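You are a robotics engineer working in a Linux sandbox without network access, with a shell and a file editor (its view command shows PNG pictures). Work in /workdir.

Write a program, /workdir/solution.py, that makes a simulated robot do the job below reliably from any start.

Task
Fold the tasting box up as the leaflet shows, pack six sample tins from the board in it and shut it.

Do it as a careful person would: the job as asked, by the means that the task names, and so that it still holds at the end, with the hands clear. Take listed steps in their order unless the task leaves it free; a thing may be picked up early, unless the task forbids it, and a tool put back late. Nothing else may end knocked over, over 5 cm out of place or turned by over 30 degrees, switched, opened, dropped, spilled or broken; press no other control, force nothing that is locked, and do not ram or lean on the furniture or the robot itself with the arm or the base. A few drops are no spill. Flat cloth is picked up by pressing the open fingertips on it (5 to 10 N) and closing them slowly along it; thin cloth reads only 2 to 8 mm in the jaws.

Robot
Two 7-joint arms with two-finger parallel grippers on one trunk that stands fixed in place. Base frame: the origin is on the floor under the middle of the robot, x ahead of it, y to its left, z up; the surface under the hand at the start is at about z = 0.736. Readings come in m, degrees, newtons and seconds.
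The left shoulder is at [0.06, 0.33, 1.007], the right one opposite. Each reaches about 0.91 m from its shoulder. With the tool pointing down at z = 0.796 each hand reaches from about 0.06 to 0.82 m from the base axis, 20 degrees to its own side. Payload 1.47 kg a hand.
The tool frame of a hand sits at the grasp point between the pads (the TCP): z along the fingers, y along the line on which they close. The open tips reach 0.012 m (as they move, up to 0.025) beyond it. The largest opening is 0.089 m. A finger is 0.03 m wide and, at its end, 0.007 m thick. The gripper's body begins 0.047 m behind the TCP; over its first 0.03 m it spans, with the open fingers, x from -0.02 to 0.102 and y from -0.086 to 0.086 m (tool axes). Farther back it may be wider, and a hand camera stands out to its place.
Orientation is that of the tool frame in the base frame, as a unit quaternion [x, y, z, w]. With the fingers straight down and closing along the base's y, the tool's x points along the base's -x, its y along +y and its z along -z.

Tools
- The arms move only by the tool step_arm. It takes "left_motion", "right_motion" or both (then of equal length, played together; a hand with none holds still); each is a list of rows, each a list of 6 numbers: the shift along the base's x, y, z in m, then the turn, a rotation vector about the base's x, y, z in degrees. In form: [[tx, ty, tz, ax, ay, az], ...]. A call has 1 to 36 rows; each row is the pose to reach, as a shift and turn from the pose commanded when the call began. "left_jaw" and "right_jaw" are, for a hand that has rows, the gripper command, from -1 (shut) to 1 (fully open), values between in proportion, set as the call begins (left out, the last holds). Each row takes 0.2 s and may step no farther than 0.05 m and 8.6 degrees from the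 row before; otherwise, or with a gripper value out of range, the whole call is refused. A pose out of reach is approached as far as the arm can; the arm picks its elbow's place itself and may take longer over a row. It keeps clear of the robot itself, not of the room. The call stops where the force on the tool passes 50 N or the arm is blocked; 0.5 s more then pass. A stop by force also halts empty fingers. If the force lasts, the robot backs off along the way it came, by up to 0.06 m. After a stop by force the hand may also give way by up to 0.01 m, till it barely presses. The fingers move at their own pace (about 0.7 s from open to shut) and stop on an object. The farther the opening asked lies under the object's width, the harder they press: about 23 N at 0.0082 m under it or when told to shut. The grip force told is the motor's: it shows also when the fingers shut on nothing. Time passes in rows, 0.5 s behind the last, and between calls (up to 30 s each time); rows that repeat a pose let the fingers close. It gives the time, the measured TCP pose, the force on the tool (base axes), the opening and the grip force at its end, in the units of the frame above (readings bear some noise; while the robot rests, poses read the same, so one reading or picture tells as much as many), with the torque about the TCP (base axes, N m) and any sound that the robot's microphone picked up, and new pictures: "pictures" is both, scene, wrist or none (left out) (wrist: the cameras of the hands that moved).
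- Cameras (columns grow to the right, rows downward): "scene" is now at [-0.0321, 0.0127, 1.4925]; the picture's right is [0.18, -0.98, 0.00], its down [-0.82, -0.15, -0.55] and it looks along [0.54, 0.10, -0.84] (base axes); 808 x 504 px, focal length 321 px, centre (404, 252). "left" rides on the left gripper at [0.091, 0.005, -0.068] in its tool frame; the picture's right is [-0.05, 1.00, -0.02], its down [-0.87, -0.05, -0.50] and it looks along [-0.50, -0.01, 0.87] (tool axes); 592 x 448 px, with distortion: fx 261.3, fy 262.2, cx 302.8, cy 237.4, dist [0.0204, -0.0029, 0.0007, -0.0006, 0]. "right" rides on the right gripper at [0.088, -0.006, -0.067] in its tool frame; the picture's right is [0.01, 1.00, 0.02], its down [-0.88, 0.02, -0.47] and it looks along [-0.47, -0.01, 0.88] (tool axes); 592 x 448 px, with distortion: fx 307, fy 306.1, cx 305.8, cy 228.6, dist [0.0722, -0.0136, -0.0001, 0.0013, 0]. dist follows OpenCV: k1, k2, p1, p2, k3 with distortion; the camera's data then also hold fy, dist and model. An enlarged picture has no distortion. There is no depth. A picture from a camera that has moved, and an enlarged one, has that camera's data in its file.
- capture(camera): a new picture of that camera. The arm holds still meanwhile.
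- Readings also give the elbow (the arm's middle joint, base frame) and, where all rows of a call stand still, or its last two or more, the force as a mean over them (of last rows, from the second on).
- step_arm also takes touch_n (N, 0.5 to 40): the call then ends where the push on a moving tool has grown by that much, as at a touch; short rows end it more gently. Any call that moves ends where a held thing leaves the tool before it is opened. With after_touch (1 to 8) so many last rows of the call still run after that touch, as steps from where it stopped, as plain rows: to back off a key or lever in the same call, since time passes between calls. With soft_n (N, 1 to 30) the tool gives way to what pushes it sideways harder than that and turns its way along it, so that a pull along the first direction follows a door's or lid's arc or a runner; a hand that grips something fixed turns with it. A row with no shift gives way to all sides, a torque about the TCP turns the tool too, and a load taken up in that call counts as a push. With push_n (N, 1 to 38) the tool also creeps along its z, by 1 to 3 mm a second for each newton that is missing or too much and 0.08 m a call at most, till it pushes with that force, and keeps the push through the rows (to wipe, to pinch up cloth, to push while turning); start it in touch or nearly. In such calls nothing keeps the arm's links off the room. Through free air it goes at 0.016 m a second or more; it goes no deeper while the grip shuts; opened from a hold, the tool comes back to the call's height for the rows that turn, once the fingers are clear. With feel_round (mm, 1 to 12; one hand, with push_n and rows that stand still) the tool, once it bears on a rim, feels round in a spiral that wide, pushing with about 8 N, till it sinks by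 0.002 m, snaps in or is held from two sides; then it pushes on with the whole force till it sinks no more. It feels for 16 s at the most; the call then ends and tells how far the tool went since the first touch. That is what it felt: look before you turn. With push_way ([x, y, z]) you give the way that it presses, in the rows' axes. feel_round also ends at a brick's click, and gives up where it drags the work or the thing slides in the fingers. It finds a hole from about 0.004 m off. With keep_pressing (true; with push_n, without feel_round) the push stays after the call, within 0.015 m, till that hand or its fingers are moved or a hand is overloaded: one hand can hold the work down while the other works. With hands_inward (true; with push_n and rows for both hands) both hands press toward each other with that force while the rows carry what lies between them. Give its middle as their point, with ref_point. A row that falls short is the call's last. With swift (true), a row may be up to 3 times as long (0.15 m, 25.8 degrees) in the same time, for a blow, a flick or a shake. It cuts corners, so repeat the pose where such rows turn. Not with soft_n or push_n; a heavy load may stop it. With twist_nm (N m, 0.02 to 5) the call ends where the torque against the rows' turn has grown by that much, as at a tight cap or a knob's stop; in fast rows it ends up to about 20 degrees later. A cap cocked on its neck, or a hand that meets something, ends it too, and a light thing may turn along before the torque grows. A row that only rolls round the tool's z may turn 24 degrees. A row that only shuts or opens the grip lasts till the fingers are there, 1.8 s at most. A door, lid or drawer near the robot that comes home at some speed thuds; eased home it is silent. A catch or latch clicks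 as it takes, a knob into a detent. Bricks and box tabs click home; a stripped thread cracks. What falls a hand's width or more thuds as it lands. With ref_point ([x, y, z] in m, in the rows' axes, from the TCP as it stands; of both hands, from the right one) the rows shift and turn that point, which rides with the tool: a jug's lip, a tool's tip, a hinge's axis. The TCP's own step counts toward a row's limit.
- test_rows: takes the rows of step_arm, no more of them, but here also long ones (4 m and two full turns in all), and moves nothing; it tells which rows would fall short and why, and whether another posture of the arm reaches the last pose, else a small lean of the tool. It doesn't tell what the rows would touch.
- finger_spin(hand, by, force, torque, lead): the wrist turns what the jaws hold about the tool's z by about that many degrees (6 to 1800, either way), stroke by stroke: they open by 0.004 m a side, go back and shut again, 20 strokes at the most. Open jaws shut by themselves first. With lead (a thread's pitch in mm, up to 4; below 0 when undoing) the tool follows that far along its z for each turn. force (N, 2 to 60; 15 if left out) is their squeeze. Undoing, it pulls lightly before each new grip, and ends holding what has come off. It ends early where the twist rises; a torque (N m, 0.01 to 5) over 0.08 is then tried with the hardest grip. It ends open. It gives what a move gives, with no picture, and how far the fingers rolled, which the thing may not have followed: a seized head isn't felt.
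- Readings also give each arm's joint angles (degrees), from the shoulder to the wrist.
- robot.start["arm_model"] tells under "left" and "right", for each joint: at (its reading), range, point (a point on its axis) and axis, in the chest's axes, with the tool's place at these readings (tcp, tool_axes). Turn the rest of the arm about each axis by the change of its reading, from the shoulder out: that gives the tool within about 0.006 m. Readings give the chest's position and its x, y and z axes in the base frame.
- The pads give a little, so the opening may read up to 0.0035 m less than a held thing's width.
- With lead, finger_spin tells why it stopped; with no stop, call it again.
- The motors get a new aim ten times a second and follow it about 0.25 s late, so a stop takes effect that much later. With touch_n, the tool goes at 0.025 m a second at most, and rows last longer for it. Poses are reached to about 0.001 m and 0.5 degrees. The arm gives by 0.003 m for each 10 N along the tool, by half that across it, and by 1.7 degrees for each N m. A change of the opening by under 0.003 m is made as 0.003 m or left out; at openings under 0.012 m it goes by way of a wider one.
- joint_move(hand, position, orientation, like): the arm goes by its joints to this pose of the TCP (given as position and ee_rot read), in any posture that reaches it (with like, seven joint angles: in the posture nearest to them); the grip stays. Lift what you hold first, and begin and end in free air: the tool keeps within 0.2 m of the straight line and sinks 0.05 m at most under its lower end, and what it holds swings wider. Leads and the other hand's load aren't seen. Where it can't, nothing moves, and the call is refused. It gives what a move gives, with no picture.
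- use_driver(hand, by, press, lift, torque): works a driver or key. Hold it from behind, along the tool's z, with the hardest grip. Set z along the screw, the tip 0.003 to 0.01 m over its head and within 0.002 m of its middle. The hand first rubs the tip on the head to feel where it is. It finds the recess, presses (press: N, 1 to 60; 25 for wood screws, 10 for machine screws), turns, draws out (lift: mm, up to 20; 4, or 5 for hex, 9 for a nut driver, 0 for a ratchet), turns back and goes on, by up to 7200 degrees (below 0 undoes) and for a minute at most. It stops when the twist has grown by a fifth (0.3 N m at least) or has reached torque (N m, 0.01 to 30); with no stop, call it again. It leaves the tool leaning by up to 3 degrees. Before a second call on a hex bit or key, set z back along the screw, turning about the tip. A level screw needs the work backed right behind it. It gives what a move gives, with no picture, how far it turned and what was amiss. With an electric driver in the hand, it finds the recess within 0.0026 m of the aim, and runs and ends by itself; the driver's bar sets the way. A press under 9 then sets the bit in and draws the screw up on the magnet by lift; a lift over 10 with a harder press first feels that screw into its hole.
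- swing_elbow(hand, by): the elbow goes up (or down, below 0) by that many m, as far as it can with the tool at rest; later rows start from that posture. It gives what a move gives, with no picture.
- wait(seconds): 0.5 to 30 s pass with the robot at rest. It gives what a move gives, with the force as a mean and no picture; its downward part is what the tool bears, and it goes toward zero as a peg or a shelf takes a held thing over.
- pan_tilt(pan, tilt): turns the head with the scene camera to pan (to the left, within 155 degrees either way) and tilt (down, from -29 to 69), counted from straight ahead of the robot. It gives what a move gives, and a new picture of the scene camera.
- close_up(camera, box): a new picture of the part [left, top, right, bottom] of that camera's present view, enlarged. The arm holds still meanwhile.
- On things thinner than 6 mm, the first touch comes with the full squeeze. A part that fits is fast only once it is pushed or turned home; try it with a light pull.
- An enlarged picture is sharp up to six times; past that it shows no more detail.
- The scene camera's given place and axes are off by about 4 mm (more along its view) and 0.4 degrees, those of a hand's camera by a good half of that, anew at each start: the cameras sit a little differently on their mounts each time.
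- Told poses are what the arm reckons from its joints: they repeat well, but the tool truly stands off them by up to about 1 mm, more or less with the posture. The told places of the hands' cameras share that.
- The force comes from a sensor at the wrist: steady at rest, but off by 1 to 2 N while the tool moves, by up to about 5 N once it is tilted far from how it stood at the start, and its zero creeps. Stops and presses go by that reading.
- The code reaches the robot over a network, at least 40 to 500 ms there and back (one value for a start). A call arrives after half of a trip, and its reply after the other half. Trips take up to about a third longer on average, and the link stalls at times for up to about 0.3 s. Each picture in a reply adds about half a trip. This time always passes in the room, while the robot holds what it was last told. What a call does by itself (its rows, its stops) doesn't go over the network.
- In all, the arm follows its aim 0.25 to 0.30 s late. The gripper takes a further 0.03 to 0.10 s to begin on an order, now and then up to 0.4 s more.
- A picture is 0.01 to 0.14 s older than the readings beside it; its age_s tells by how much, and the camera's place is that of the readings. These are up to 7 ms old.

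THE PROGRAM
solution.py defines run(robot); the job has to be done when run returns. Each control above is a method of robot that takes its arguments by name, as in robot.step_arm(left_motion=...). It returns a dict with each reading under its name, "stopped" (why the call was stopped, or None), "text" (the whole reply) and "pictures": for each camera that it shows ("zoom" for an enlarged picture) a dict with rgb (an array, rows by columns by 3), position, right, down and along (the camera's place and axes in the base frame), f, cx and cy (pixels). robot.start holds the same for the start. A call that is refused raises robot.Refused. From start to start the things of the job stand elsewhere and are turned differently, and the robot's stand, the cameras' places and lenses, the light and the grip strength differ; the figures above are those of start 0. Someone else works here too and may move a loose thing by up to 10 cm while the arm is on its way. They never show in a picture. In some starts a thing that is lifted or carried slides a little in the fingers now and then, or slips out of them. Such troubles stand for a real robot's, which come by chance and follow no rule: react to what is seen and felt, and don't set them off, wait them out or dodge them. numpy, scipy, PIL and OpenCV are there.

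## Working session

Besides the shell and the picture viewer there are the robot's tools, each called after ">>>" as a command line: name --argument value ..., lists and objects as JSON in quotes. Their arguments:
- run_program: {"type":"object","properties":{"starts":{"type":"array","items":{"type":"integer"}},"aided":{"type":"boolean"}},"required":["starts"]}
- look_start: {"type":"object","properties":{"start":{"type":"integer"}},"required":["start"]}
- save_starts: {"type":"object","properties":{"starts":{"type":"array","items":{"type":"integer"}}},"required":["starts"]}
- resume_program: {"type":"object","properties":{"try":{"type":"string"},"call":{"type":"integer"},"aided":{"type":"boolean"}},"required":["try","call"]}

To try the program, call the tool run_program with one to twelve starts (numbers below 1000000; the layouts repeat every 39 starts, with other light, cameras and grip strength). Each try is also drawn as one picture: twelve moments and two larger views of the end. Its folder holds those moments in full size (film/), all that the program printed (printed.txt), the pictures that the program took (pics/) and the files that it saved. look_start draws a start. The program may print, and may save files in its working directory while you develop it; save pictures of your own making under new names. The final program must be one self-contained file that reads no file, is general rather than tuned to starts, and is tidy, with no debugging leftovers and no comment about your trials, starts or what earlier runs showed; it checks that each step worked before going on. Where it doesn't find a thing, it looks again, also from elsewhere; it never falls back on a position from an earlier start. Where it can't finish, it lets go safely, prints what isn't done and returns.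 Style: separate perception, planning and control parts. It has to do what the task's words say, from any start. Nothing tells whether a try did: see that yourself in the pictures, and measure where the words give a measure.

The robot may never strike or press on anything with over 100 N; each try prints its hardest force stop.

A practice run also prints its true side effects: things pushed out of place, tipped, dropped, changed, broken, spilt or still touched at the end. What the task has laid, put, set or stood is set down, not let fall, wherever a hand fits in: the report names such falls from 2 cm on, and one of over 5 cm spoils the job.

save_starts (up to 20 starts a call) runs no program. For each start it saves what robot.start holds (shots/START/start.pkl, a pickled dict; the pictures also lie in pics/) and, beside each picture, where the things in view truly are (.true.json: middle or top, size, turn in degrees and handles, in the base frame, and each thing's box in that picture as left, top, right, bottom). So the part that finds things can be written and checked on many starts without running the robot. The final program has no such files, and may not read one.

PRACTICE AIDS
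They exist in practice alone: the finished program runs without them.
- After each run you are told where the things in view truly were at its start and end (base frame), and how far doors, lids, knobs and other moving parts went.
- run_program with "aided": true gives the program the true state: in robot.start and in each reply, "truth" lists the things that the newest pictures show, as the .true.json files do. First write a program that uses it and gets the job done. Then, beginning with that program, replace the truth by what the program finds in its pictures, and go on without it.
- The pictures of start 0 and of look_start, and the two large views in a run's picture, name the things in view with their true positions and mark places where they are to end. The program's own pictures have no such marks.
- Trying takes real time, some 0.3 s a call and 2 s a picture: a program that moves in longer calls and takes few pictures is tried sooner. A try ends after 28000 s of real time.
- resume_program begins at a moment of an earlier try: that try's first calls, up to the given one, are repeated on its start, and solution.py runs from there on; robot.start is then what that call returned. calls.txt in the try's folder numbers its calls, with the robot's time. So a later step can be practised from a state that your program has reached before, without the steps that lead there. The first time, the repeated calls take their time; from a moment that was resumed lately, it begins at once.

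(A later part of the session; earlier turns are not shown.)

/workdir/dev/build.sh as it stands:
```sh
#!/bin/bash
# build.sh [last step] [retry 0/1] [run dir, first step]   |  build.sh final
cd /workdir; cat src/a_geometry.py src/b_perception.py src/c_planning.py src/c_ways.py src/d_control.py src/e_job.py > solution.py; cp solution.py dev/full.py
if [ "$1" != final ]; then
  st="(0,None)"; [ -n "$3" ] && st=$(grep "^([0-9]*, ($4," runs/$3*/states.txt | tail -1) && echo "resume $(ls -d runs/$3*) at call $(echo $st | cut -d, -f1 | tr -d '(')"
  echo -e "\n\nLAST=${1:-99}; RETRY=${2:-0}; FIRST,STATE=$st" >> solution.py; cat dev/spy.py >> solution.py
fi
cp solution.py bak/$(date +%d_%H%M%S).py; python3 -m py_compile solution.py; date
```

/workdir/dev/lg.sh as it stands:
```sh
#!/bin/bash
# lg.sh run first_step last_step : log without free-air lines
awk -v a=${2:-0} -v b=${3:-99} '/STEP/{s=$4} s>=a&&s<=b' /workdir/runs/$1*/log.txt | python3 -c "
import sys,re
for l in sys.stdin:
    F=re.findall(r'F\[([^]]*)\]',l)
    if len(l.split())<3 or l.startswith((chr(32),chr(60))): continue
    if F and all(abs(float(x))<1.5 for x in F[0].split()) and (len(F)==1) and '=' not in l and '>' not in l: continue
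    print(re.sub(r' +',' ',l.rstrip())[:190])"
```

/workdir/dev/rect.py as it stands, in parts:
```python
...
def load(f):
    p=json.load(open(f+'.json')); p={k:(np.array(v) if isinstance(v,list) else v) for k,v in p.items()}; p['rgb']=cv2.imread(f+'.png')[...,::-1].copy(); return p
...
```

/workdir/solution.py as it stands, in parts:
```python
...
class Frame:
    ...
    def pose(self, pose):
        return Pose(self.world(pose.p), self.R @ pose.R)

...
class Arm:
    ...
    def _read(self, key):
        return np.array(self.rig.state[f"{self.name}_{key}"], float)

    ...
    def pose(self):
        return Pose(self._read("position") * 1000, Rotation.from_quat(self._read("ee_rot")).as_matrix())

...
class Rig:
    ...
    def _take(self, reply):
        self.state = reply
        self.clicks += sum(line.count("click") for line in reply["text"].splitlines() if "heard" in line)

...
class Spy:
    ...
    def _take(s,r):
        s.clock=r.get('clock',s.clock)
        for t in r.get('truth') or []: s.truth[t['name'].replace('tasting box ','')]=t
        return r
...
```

>>> resume_program --try "053_start14" --call 158 --aided true

```text
start 14: the program ran to its end; ended at 330 s after 20 calls; force stops 0; side effects: taster is still touched; picture: runs/056_start14/film.png
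truly, at the start (base frame, m): tasting box middle [0.518, 0.314, 0.738], turned -84.0 degrees; sample tin middle [0.651, -0.004, 0.757], turned -154.0 degrees; tasting box inside top [0.52, 0.314, 0.74], turned -84.0 degrees; sample tin middle [0.489, -0.025, 0.757], turned -74.0 degrees; sample tin middle [0.555, -0.004, 0.757], turned -29.0 degrees; sample tin middle [0.616, 0.084, 0.757], turned 39.0 degrees; sample tin middle [0.603, -0.044, 0.757], turned -8.0 degrees; sample tin middle [0.576, -0.099, 0.757], turned 0.0 degrees; tasting box front wall middle [0.425, 0.304, 0.738], turned to -0.0 degrees (shut 90.0, open 0.0); tasting box wall top middle [0.398, 0.302, 0.738], turned to -0.0 degrees (shut 90.0, open 0.0); tasting box inner wall middle [0.371, 0.299, 0.738], turned to 0.0 degrees (shut 90.0, open 0.0); tasting box left front ear middle [0.413, 0.414, 0.738], turned to -0.0 degrees (shut 90.0, open 0.0); tasting box right front ear middle [0.435, 0.194, 0.738], turned to -0.0 degrees (shut 90.0, open 0.0); tasting box left side middle [0.507, 0.424, 0.738], turned to 0.0 degrees (shut 90.0, open 0.0); tasting box right side middle [0.529, 0.204, 0.738], turned to 0.0 degrees (shut 90.0, open 0.0); tasting box back wall middle [0.611, 0.323, 0.738], turned to -0.0 degrees (shut 90.0, open 0.0)
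truly, at the end (base frame, m): tasting box middle [0.497, 0.271, 0.738], turned -23.0 degrees; tasting box inside top [0.497, 0.273, 0.74], turned -23.0 degrees; sample tin middle [0.489, -0.025, 0.757], turned -74.0 degrees; sample tin middle [0.555, -0.004, 0.757], turned -29.0 degrees; sample tin middle [0.616, 0.084, 0.757], turned 39.0 degrees; sample tin middle [0.603, -0.044, 0.757], turned -8.0 degrees; sample tin middle [0.576, -0.099, 0.757], turned 0.0 degrees; tasting box wall top middle [0.471, 0.21, 0.787], turned to 80.9 degrees (shut 90.0, open 0.0); tasting box inner wall middle [0.473, 0.214, 0.764], turned to 98.2 degrees (shut 90.0, open 0.0); tasting box front wall middle [0.47, 0.207, 0.763], turned to 89.5 degrees (shut 90.0, open 0.0); tasting box back wall middle [0.533, 0.357, 0.738], turned to 0.0 degrees (shut 90.0, open 0.0); tasting box left front ear middle [0.419, 0.232, 0.762], turned to 89.6 degrees (shut 90.0, open 0.0); tasting box left back ear middle [0.468, 0.357, 0.762], turned to 83.8 degrees (shut 90.0, open 0.0); tasting box right back ear middle [0.578, 0.311, 0.762], turned to 84.0 degrees (shut 90.0, open 0.0); tasting box right front ear middle [0.524, 0.188, 0.762], turned to 89.6 degrees (shut 90.0, open 0.0); tasting box left side middle [0.417, 0.304, 0.763], turned to 90.4 degrees (shut 90.0, open 0.0)
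truly, parts that move: tasting box front wall turns from 90 (shut) to 0 (open) degrees: -0 at the start, -0 to 90.6 on the way, 89.5 at the end; tasting box wall top turns from 90 (shut) to 0 (open) degrees: -0 at the start, -0 to 97.6 on the way, 80.9 at the end; tasting box inner wall turns from 90 (shut) to 0 (open) degrees: 0 at the start, 0 to 110.5 on the way, 98.2 at the end; tasting box left front ear turns from 90 (shut) to 0 (open) degrees: -0 at the start, -0 to 95.2 on the way, 89.6 at the end; tasting box right front ear turns from 90 (shut) to 0 (open) degrees: -0 at the start, -0 to 95.1 on the way, 89.6 at the end; tasting box left side turns from 90 (shut) to 0 (open) degrees: 0 at the start, 0 to 90.4 on the way, 90.4 at the end; tasting box right side turns from 90 (shut) to 0 (open) degrees: 0 at the start, 0 to 90.4 on the way, 90.4 at the end; tasting box back wall turns from 90 (shut) to 0 (open) degrees: -0 at the start, -0 to 0.1 on the way, 0 at the end
```

```bash
cd /workdir && cut -c1-200 runs/056*/log.txt | tail -26
```

```text
166 311s   R[-52.2 9.8 6.8] F[2.1 1.0 0.9] g40   Ls=90 Rs=90 Lfe=92 Rfe=92 top=98 in=44
166 311s down fw:90.50 top:97.60 in:44.20 
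167 313s   R[-65.4 9.6 3.6] F[3.1 0.6 -0.7] g9   Lfe=90 Rfe=90 top=70 in=110
167 313s pinch 9.20 fw:90.00 top:69.60 in:110.50 
168 315s   R[-69.9 9.8 18.0] F[2.0 1.6 -0.7] g20   fw=90 top=76 in=102
168 315s open fw:89.60 top:76.40 in:102.50 
169 316s   R[-73.9 10.3 17.7] F[13.6 0.3 -5.9] g22   top=78
169 316s 18 fw:89.70 top:77.70 in:102.70 
170 318s   R[-78.7 10.3 17.7] F[17.8 0.0 -6.8] g23  
170 318s 18 fw:89.60 top:77.60 in:102.70 
171 319s   R[-79.0 10.3 17.6] F[18.7 0.0 -4.3] g24  
171 319s 15 fw:89.60 top:77.60 in:102.70 
172 320s   R[-79.1 10.2 17.6] F[17.8 1.1 -0.3] g23  
172 320s 12 fw:89.60 top:77.60 in:102.70 
173 321s   R[-79.0 10.3 17.6] F[16.5 0.6 3.3] g23  
173 321s 9 fw:89.60 top:77.90 in:102.50 
174 322s   R[-79.2 10.4 17.5] F[18.3 0.3 4.5] g24   top=79 in=102
174 322s 6 fw:89.60 top:78.80 in:101.60 
175 323s   R[-79.1 10.3 17.3] F[17.5 1.4 8.3] g24 > heard: click, click  top=80 in=100
175 323s 3 fw:89.60 top:80.30 in:100.10 
176 324s   R[-67.6 9.5 17.7] F[0.2 0.9 -0.7] g20   in=98
176 324s off fw:89.50 top:80.90 in:98.20 
177 327s   L[34.0 0.7 4.2] F[-5.1 0.9 33.9] g0 R[-66.7 9.8 18.5] F[-0.0 0.9 -0.4] g20  
177 327s w fw:89.50 top:80.90 in:98.20 
178 330s   L[34.5 0.6 4.3] F[-4.6 1.2 33.9] g0 R[-66.7 9.8 18.5] F[-0.0 1.1 -0.6] g20  
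178 330s w fw:89.50 top:80.90 in:98.20 
```

```bash
cd /workdir && python3 -c "
import pickle,numpy as np
np.set_printoptions(suppress=True,precision=0,linewidth=170)
s=pickle.load(open('shots/0/start.pkl','rb'))
for k in ('left','right'):
    m=s['arm_model'][k]; print(k,[j['range'] for j in m['joints']] if 'joints' in m else m.keys())
for st in (0,14,4,7):
    D=pickle.load(open(f'runs/053_start{st}/moves.pkl','rb'))
    for side in (1,-1):
        q=np.array([d['q'] for d in D if d['side']==side]); print(st,side,q.min(0),q.max(0))
D=pickle.load(open(f'runs/053_start4/moves.pkl','rb'))
for d in D:
    if d['side']==-1 and d['n']>20: print(d['n'],d['pose'][0],d['q'],d['elbow']*1000)
"; dev/lg.sh 053_start4 1 1 | head -24
```

```text
left dict_keys(['at', 'range', 'point', 'axis', 'slides', 'tcp', 'tool_axes'])
right dict_keys(['at', 'range', 'point', 'axis', 'slides', 'tcp', 'tool_axes'])
0 1 [ -53.  -32.  -34.   94.  -17.  -30. -145.] [ 25.  45.  48. 160.  49.  83. 101.]
0 -1 [  -6.  -48.  -30.   23.  -42.  -20. -116.] [ 70.  70.  49. 144.  36.  88.  99.]
14 1 [  11.  -67. -158.   66. -119.    0. -110.] [150.  52. -23. 159. 126.  89. 103.]
14 -1 [ -8. -41.  -9.  38. -83. -12. -80.] [ 56.  68.  61. 138.  -3.  82.  90.]
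4 1 [-29. -45. -25. 118. -13. -22. -76.] [ 22.  15.  20. 178.  15.  78. 123.]
4 -1 [ -99.  -55.  -36.   27.  -29.  -96. -148.] [ 76.  76. 121. 137. 161.  92.  51.]
7 1 [-29. -28. -21.  84. -10.  15. -95.] [ 21.  45.  12. 158.  41.  78.  99.]
7 -1 [   9.  -52.  -34.   61.  -26.   -2. -123.] [ 64.  64.  41. 137.  64.  90.  58.]
21 [587.  64. 780.] [ 52.  40. -10. 107.  55.   2. -45.] [ 209. -157. 1198.]
24 [539.  57. 873.] [ 68.  23. -25. 120.  46.   7. -35.] [ 141. -192. 1258.]
27 [539.  58. 918.] [ 76.  18. -36. 120.  35.  12. -26.] [ 122. -208. 1271.]
28 [ 330. -400. 1045.] [ 44. -55. -36. 136. -29.  92.  19.] [ -75. -502. 1209.]
31 [567.  60. 854.] [ 68.  30. -28. 113.  51.  11. -39.] [ 154. -166. 1237.]
34 [566.  62. 786.] [ 57.  38. -14. 110.  64.   3. -53.] [ 190. -153. 1208.]
35 [566.  63. 780.] [ 55.  38. -12. 109.  66.   2. -55.] [ 195. -153. 1205.]
36 [566.  63. 780.] [ 55.  38. -11. 109.  66.   1. -55.] [ 196. -154. 1205.]
37 [469.  32. 780.] [ 13.  34.  42. 129.  62. -27. -66.] [ 245. -252. 1227.]
39 [465.  30. 873.] [   4.   27.   54.  114.  116.  -28. -121.] [ 215. -277. 1255.]
42 [465.  29. 919.] [  -4.   27.   64.  109.  124.  -35. -131.] [ 216. -293. 1258.]
43 [ 329. -399. 1045.] [ -99.   41.  121.  118.  146.  -87. -148.] [  78. -506. 1247.]
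54 [501.  -2. 937.] [  28.   66.   53.   27.  133.  -96. -133.] [ 289. -162. 1095.]
57 [442.  -6. 938.] [ 26.  42.  28.  67. 161. -76.  51.] [ 255. -207. 1196.]
60 [ 497. -143.  918.] [ -14.   51.   70.   83.  132.  -79. -125.] [ 304. -341. 1178.]
63 [503.  84. 867.] [  -1.   68.   75.   70.  135.  -55. -125.] [ 338. -284. 1104.]
65 [503.  83. 789.] [  -2.   74.   72.   73.  131.  -48. -125.] [ 348. -290. 1071.]
66 [504.  84. 772.] [  -2.   76.   72.   73.  130.  -46. -126.] [ 350. -291. 1061.]
10 19s STEP 1 calibrate
15 25s fit [482.4 149.7 140.3] q0.99 err[9.4 -0.3 -0.7 0.3]
18 31s fit [481.6 150.2 140.3] q0.97 err[8.6 0.2 -0.7 0.3]
19 34s L[257.9 0.2 9.3] F[-0.1 -0.2 0.0] g0 R[-139.6 -12.5 16.7] F[-0.3 0.4 -0.4] g0
20 35s L[257.2 0.2 3.8] F[5.3 3.5 15.9] g0 R[-139.1 -12.8 11.1] F[1.5 1.9 4.4] g0
21 36s L[257.1 0.0 3.8] F[4.8 3.0 15.3] g0 R[-139.4 -13.2 10.9] F[2.3 4.0 9.0] g0
22 40s L[236.5 -164.0 6.8] F[-0.3 1.7 4.9] g0 R[-107.2 20.8 11.8] F[-0.2 1.4 0.6] g0 > stopped in row 16 (left hand): the force on the tool passed its limit at 50 N (the readings are from af
30 50s fit [499.5 183.2 118.8] q1.00 err[9.5 -0.8 -0.7 -0.2]
32 56s L[254.3 -13.3 80.4] F[0.0 0.0 0.0] g0 R[-135.9 -12.8 84.6] F[-0.1 0.7 -0.6] g0
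33 56s fit [499.0 183.6 118.8] q0.99 err[9.0 -0.4 -0.7 -0.2]
34 58s L[253.9 -13.9 11.1] F[0.0 0.1 -0.1] g0 R[-136.6 -13.4 17.0] F[-0.1 0.0 -0.3] g0
35 59s L[253.7 -14.7 5.9] F[-0.5 4.9 12.7] g0 R[-135.8 -13.4 11.2] F[0.0 2.4 4.7] g0
36 60s L[253.8 -14.7 5.9] F[1.3 4.1 14.0] g0 R[-135.9 -13.5 11.1] F[-0.3 5.2 9.7] g0
37 63s L[209.6 -127.7 11.2] F[3.6 4.6 14.0] g0 R[-115.7 85.8 11.4] F[-1.9 -4.5 10.9] g0
45 74s fit [491.3 171.4 92.4] q1.00 err[9.3 -0.6 -0.7 0.4]
54 90s R[-174.1 -2.4 176.4] F[0.1 0.4 0.0] g89 > right hand out of reach, approached as far as the arm can: row 8 (row 8: joint 6 at its end (1 is at the shoulder); short by 0.007 m and 0.0 
61 98s fit [491.4 171.5 92.5] q1.00 err[9.4 -0.5 -0.7 0.5]
61 98s fit [491.4 171.4 92.4] q1.00 err[9.4 -0.6 -0.7 0.4]
61 98s fit [481.5 175.9 92.4] q0.86 err[-0.5 3.9 -0.7 0.4]
61 98s fit [484.0 165.9 92.4] q0.65 err[2.0 -6.1 -0.7 0.4]
61 98s fit [481.7 172.0 92.8] q1.00 err[-0.3 -0.0 -0.7 0.8]
61 98s fit [478.5 170.6 92.8] q0.95 err[-3.5 -1.4 -0.7 0.8]
61 98s calib err[0.1 -0.6 -0.7 0.3] [-1.0 2.2 -1.0 -2.9 -1.2 1.7] [0.6 -1.8 1.8 0.8 -1.2 1.3] [0.3 0.8 0.9 -0.8 -0.2 4.4]
```

```bash
cd /workdir && python3 -c "
import pickle,numpy as np
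np.set_printoptions(suppress=True,precision=0,linewidth=170)
s=pickle.load(open('shots/0/start.pkl','rb'))
for k in ('left','right'):
    m=s['arm_model'][k]; print(k,m['range']); print(np.round(m['axis'],2).tolist()[:2],m['at'])
D=pickle.load(open(f'runs/053_start14/moves.pkl','rb'))
last=None
for d in D:
    if d['side']==1 and (last is None or np.abs(d['q']-last)[:6].max()>28): print(d['n'],d['pose'][0],d['q'],d['elbow']*1000); last=d['q']
"; dev/build.sh 0 0 && cat >> solution.py <<'E'
def tweak(job):
    arm=job.right
    def show(): print(SPY.clock,arm.pose.p,arm._read('joint angles'),arm._read('elbow')*1000)
    show()
    for like in ([0,-40,0,130,0,80,0],[30,-40,-30,130,-20,80,0]):
        try:
            r=job.robot.joint_move(hand='right',position=(arm.aim.p/1000).tolist(),orientation=Rotation.from_matrix(arm.aim.R).as_quat().tolist(),like=like)
            job.rig._take(r); print(r['text'][:300]); show()
        except job.robot.Refused as e: print('refused',e)
    raise SystemExit
E
```

```text
left [[-175.0, 175.0], [-116.0, 118.0], [-175.0, 175.0], [-3.0, 181.0], [-175.0, 175.0], [-95.0, 178.0], [-175.0, 175.0]]
[[0.0, 0.0, -1.0], [0.91, 0.42, 0.0]] [65.05, -16.52, -35.4, 117.23, -9.75, 76.54, -146.89]
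right [[-175.0, 175.0], [-116.0, 118.0], [-175.0, 175.0], [-3.0, 181.0], [-175.0, 175.0], [-95.0, 178.0], [-175.0, 175.0]]
[[0.0, 0.0, 1.0], [-1.0, 0.03, 0.0]] [88.43, -36.41, -52.2, 122.23, -28.19, 83.03, -133.92]
1 [ 320.  560. 1045.] [ 19. -40. -44. 127. -27.  85. -15.] [ -80.  417. 1255.]
17 [768. 350. 842.] [ 27.  44. -32.  95.  54.  20. -37.] [ 282.  247. 1187.]
22 [552. 529. 768.] [  11.   30.  -26.  122.  126.    5. -110.] [ 248.  317. 1238.]
23 [547. 524. 861.] [ 17.  11. -31. 138.  58.   0. -47.] [ 165.  326. 1285.]
25 [548. 525. 907.] [ 48.   4. -67. 141.  18.   5. -14.] [ 122.  334. 1298.]
26 [ 320.  560. 1045.] [ 23. -43. -46. 127. -30.  86. -13.] [ -87.  433. 1245.]
32 [642. 507. 842.] [ 131.  -27. -153.  119.  -60.    7.   47.] [ 194.  446. 1246.]
34 [643. 506. 775.] [ 135.  -37. -158.  112.  -88.    6.   73.] [ 227.  469. 1210.]
37 [548. 532. 768.] [ 111.  -33. -141.  125. -119.   12.   98.] [ 162.  499. 1230.]
38 [548. 525. 862.] [ 104.  -15. -133.  136.  -67.    5.   54.] [ 123.  427. 1281.]
40 [548. 525. 907.] [  77.  -10. -104.  139.  -40.    8.   31.] [  96.  400. 1294.]
41 [ 320.  560. 1044.] [ 28. -47. -49. 127. -33.  89.  -9.] [ -90.  455. 1232.]
47 [524. 357. 910.] [ 98. -43. -88. 120. -46.  71. -82.] [ 139.  519. 1223.]
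50 [546. 412. 910.] [ 113.  -15. -119.  117.  -16.   56.   69.] [ 141.  404. 1284.]
53 [659. 583. 892.] [ 123.  -54. -122.   71.  -44.   78.  -24.] [ 237.  518. 1156.]
68 [401. 331. 841.] [ 46. -22. -50. 156. -26.  38.  86.] [  36.  414. 1292.]
70 [401. 333. 765.] [ 64.   2. -64. 159.  10.  17.  59.] [ 116.  322. 1299.]
75 [413. 330. 803.] [ 63. -12. -67. 155. -21.  28.  82.] [  84.  389. 1298.]
76 [474. 304. 781.] [ 123.  -18. -123.  142.  -29.   29.   92.] [ 160.  403. 1278.]
81 [422. 326. 812.] [ 68. -14. -71. 153. -24.  31.  84.] [  85.  401. 1295.]
83 [669. 579. 891.] [ 125.  -58. -119.   66.  -48.   80.  -23.] [ 248.  517. 1142.]
93 [608. 245. 841.] [ 146.  -39. -127.  100.  -36.   63.   99.] [ 258.  412. 1213.]
108 [666. 577. 890.] [ 124.  -57. -118.   68.  -49.   80.  -22.] [ 244.  519. 1145.]
114 [593. 357. 771.] [ 128.  -48. -128.  104.  -29.   54.   78.] [ 241.  493. 1179.]
117 [402. 401. 832.] [ 65. -22. -84. 144. -14.  50.  62.] [  64.  447. 1281.]
120 [489. 401. 772.] [ 109.  -34. -122.  127.  -24.   46.   70.] [ 163.  494. 1233.]
127 [518. 325. 764.] [ 108.  -67. -110.  112.  -34.   63.   -9.] [ 191.  578. 1107.]
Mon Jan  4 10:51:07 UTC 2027
```

>>> resume_program --try "053_start4" --call 43 --aided true

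```text
start 4: the program ran to its end; ended at 82 s after 2 calls; force stops 1, the hardest at 50 N; side effects: none; picture: runs/057_start4/film.png
truly, at the start (base frame, m): tasting box middle [0.473, 0.15, 0.75], turned 50.0 degrees; sample tin middle [0.518, -0.18, 0.768], turned 18.0 degrees; tasting box inside top [0.471, 0.151, 0.752], turned 50.0 degrees; sample tin middle [0.43, -0.165, 0.768], turned -145.0 degrees; sample tin middle [0.504, -0.074, 0.768], turned -15.0 degrees; sample tin middle [0.409, -0.105, 0.768], turned -137.0 degrees; sample tin middle [0.356, -0.183, 0.768], turned 79.0 degrees; sample tin middle [0.345, -0.097, 0.768], turned -23.0 degrees; tasting box left side middle [0.402, 0.065, 0.75], turned to 0.0 degrees (shut 90.0, open 0.0); tasting box left front ear middle [0.475, 0.004, 0.75], turned to -0.0 degrees (shut 90.0, open 0.0); tasting box front wall middle [0.544, 0.09, 0.75], turned to -0.0 degrees (shut 90.0, open 0.0); tasting box wall top middle [0.565, 0.072, 0.75], turned to -0.0 degrees (shut 90.0, open 0.0); tasting box inner wall middle [0.586, 0.055, 0.75], turned to 0.0 degrees (shut 90.0, open 0.0); tasting box left back ear middle [0.331, 0.124, 0.75], turned to 0.0 degrees (shut 90.0, open 0.0); burr spring middle [0.505, -0.426, 0.755], turned -33.0 degrees; tasting box back wall middle [0.401, 0.209, 0.75], turned to -0.0 degrees (shut 90.0, open 0.0)
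truly, at the end (base frame, m): tasting box middle [0.482, 0.172, 0.75], turned 2.0 degrees; sample tin middle [0.518, -0.18, 0.768], turned 18.0 degrees; tasting box inside top [0.482, 0.174, 0.752], turned 2.0 degrees; sample tin middle [0.43, -0.165, 0.768], turned -145.0 degrees; sample tin middle [0.504, -0.074, 0.768], turned -15.0 degrees; sample tin middle [0.409, -0.105, 0.768], turned -137.0 degrees; sample tin middle [0.356, -0.183, 0.768], turned 79.0 degrees; sample tin middle [0.345, -0.097, 0.768], turned -23.0 degrees; napkin middle [0.336, 0.672, 0.768], its own corners [[0.336, 0.67, 0.749], [0.389, 0.596, 0.764], [0.405, 0.66, 0.749], [0.241, 0.772, 0.779]], 25% lying open; burr spring middle [0.505, -0.426, 0.755], turned -33.0 degrees; tasting box lid flap middle [0.471, 0.437, 0.75], turned to 0.0 degrees (shut 90.0, open 0.0); ring burr middle [0.507, -0.51, 0.758], turned -116.0 degrees; tasting box left lid wing middle [0.374, 0.352, 0.75], turned to 0.0 degrees (shut 90.0, open 0.0); tasting box lid middle [0.474, 0.353, 0.75], turned to -0.0 degrees (shut 90.0, open 0.0); board middle [0.432, -0.145, 0.753], turned -81.0 degrees; tasting box left back ear middle [0.368, 0.26, 0.75], turned to 0.0 degrees (shut 90.0, open 0.0)
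truly, parts that move: tasting box left side turns from 90 (shut) to 0 (open) degrees: 0 at the start, 0 to 0 on the way, 0 at the end; tasting box left front ear turns from 90 (shut) to 0 (open) degrees: -0 at the start, -0 to -0 on the way, 0 at the end; tasting box front wall turns from 90 (shut) to 0 (open) degrees: -0 at the start, -0.1 to -0 on the way, 0 at the end; tasting box wall top turns from 90 (shut) to 0 (open) degrees: -0 at the start, -0.1 to -0 on the way, -0.1 at the end; tasting box inner wall turns from 90 (shut) to 0 (open) degrees: 0 at the start, 0 to 0.1 on the way, 0.1 at the end; tasting box left back ear turns from 90 (shut) to 0 (open) degrees: 0 at the start, 0 to 0 on the way, 0 at the end; tasting box back wall turns from 90 (shut) to 0 (open) degrees: -0 at the start, -0 to -0 on the way, 0 at the end; tasting box right lid wing turns from 90 (shut) to 0 (open) degrees: 0 at the start, 0 to 0 on the way, 0 at the end
73.6 [ 329.4 -399.2 1045.1] [ -98.7   40.8  121.   117.7  146.3  -86.9 -148.5] [  78.2 -505.9 1247. ]
refused it found no way there; nothing moved
clock: 81.8
left_position: [0.32, 0.5606, 1.0442]
left_ee_rot: [1.0, -0.002, 0.001, 0.002]
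left_ft_force: [0.1, 0.1, 0.1]
left_wrist_torque: [-0.01, 0.03, 0.01]
left_finger_gap: 0.0
left_gripper_force: 18.1
left_joint angles: [-10.1, -28.9, -25.1, 128.5, -11.8, 78.2, -30.2]
left_elbow: [-0.0419, 0.3
81.8 [ 330.  -399.6 1044.6] [ 22.8 -45.4 -25.6 137.4 -17.8  85.3   5.3] [ -93.  -419.  1246.1]
```

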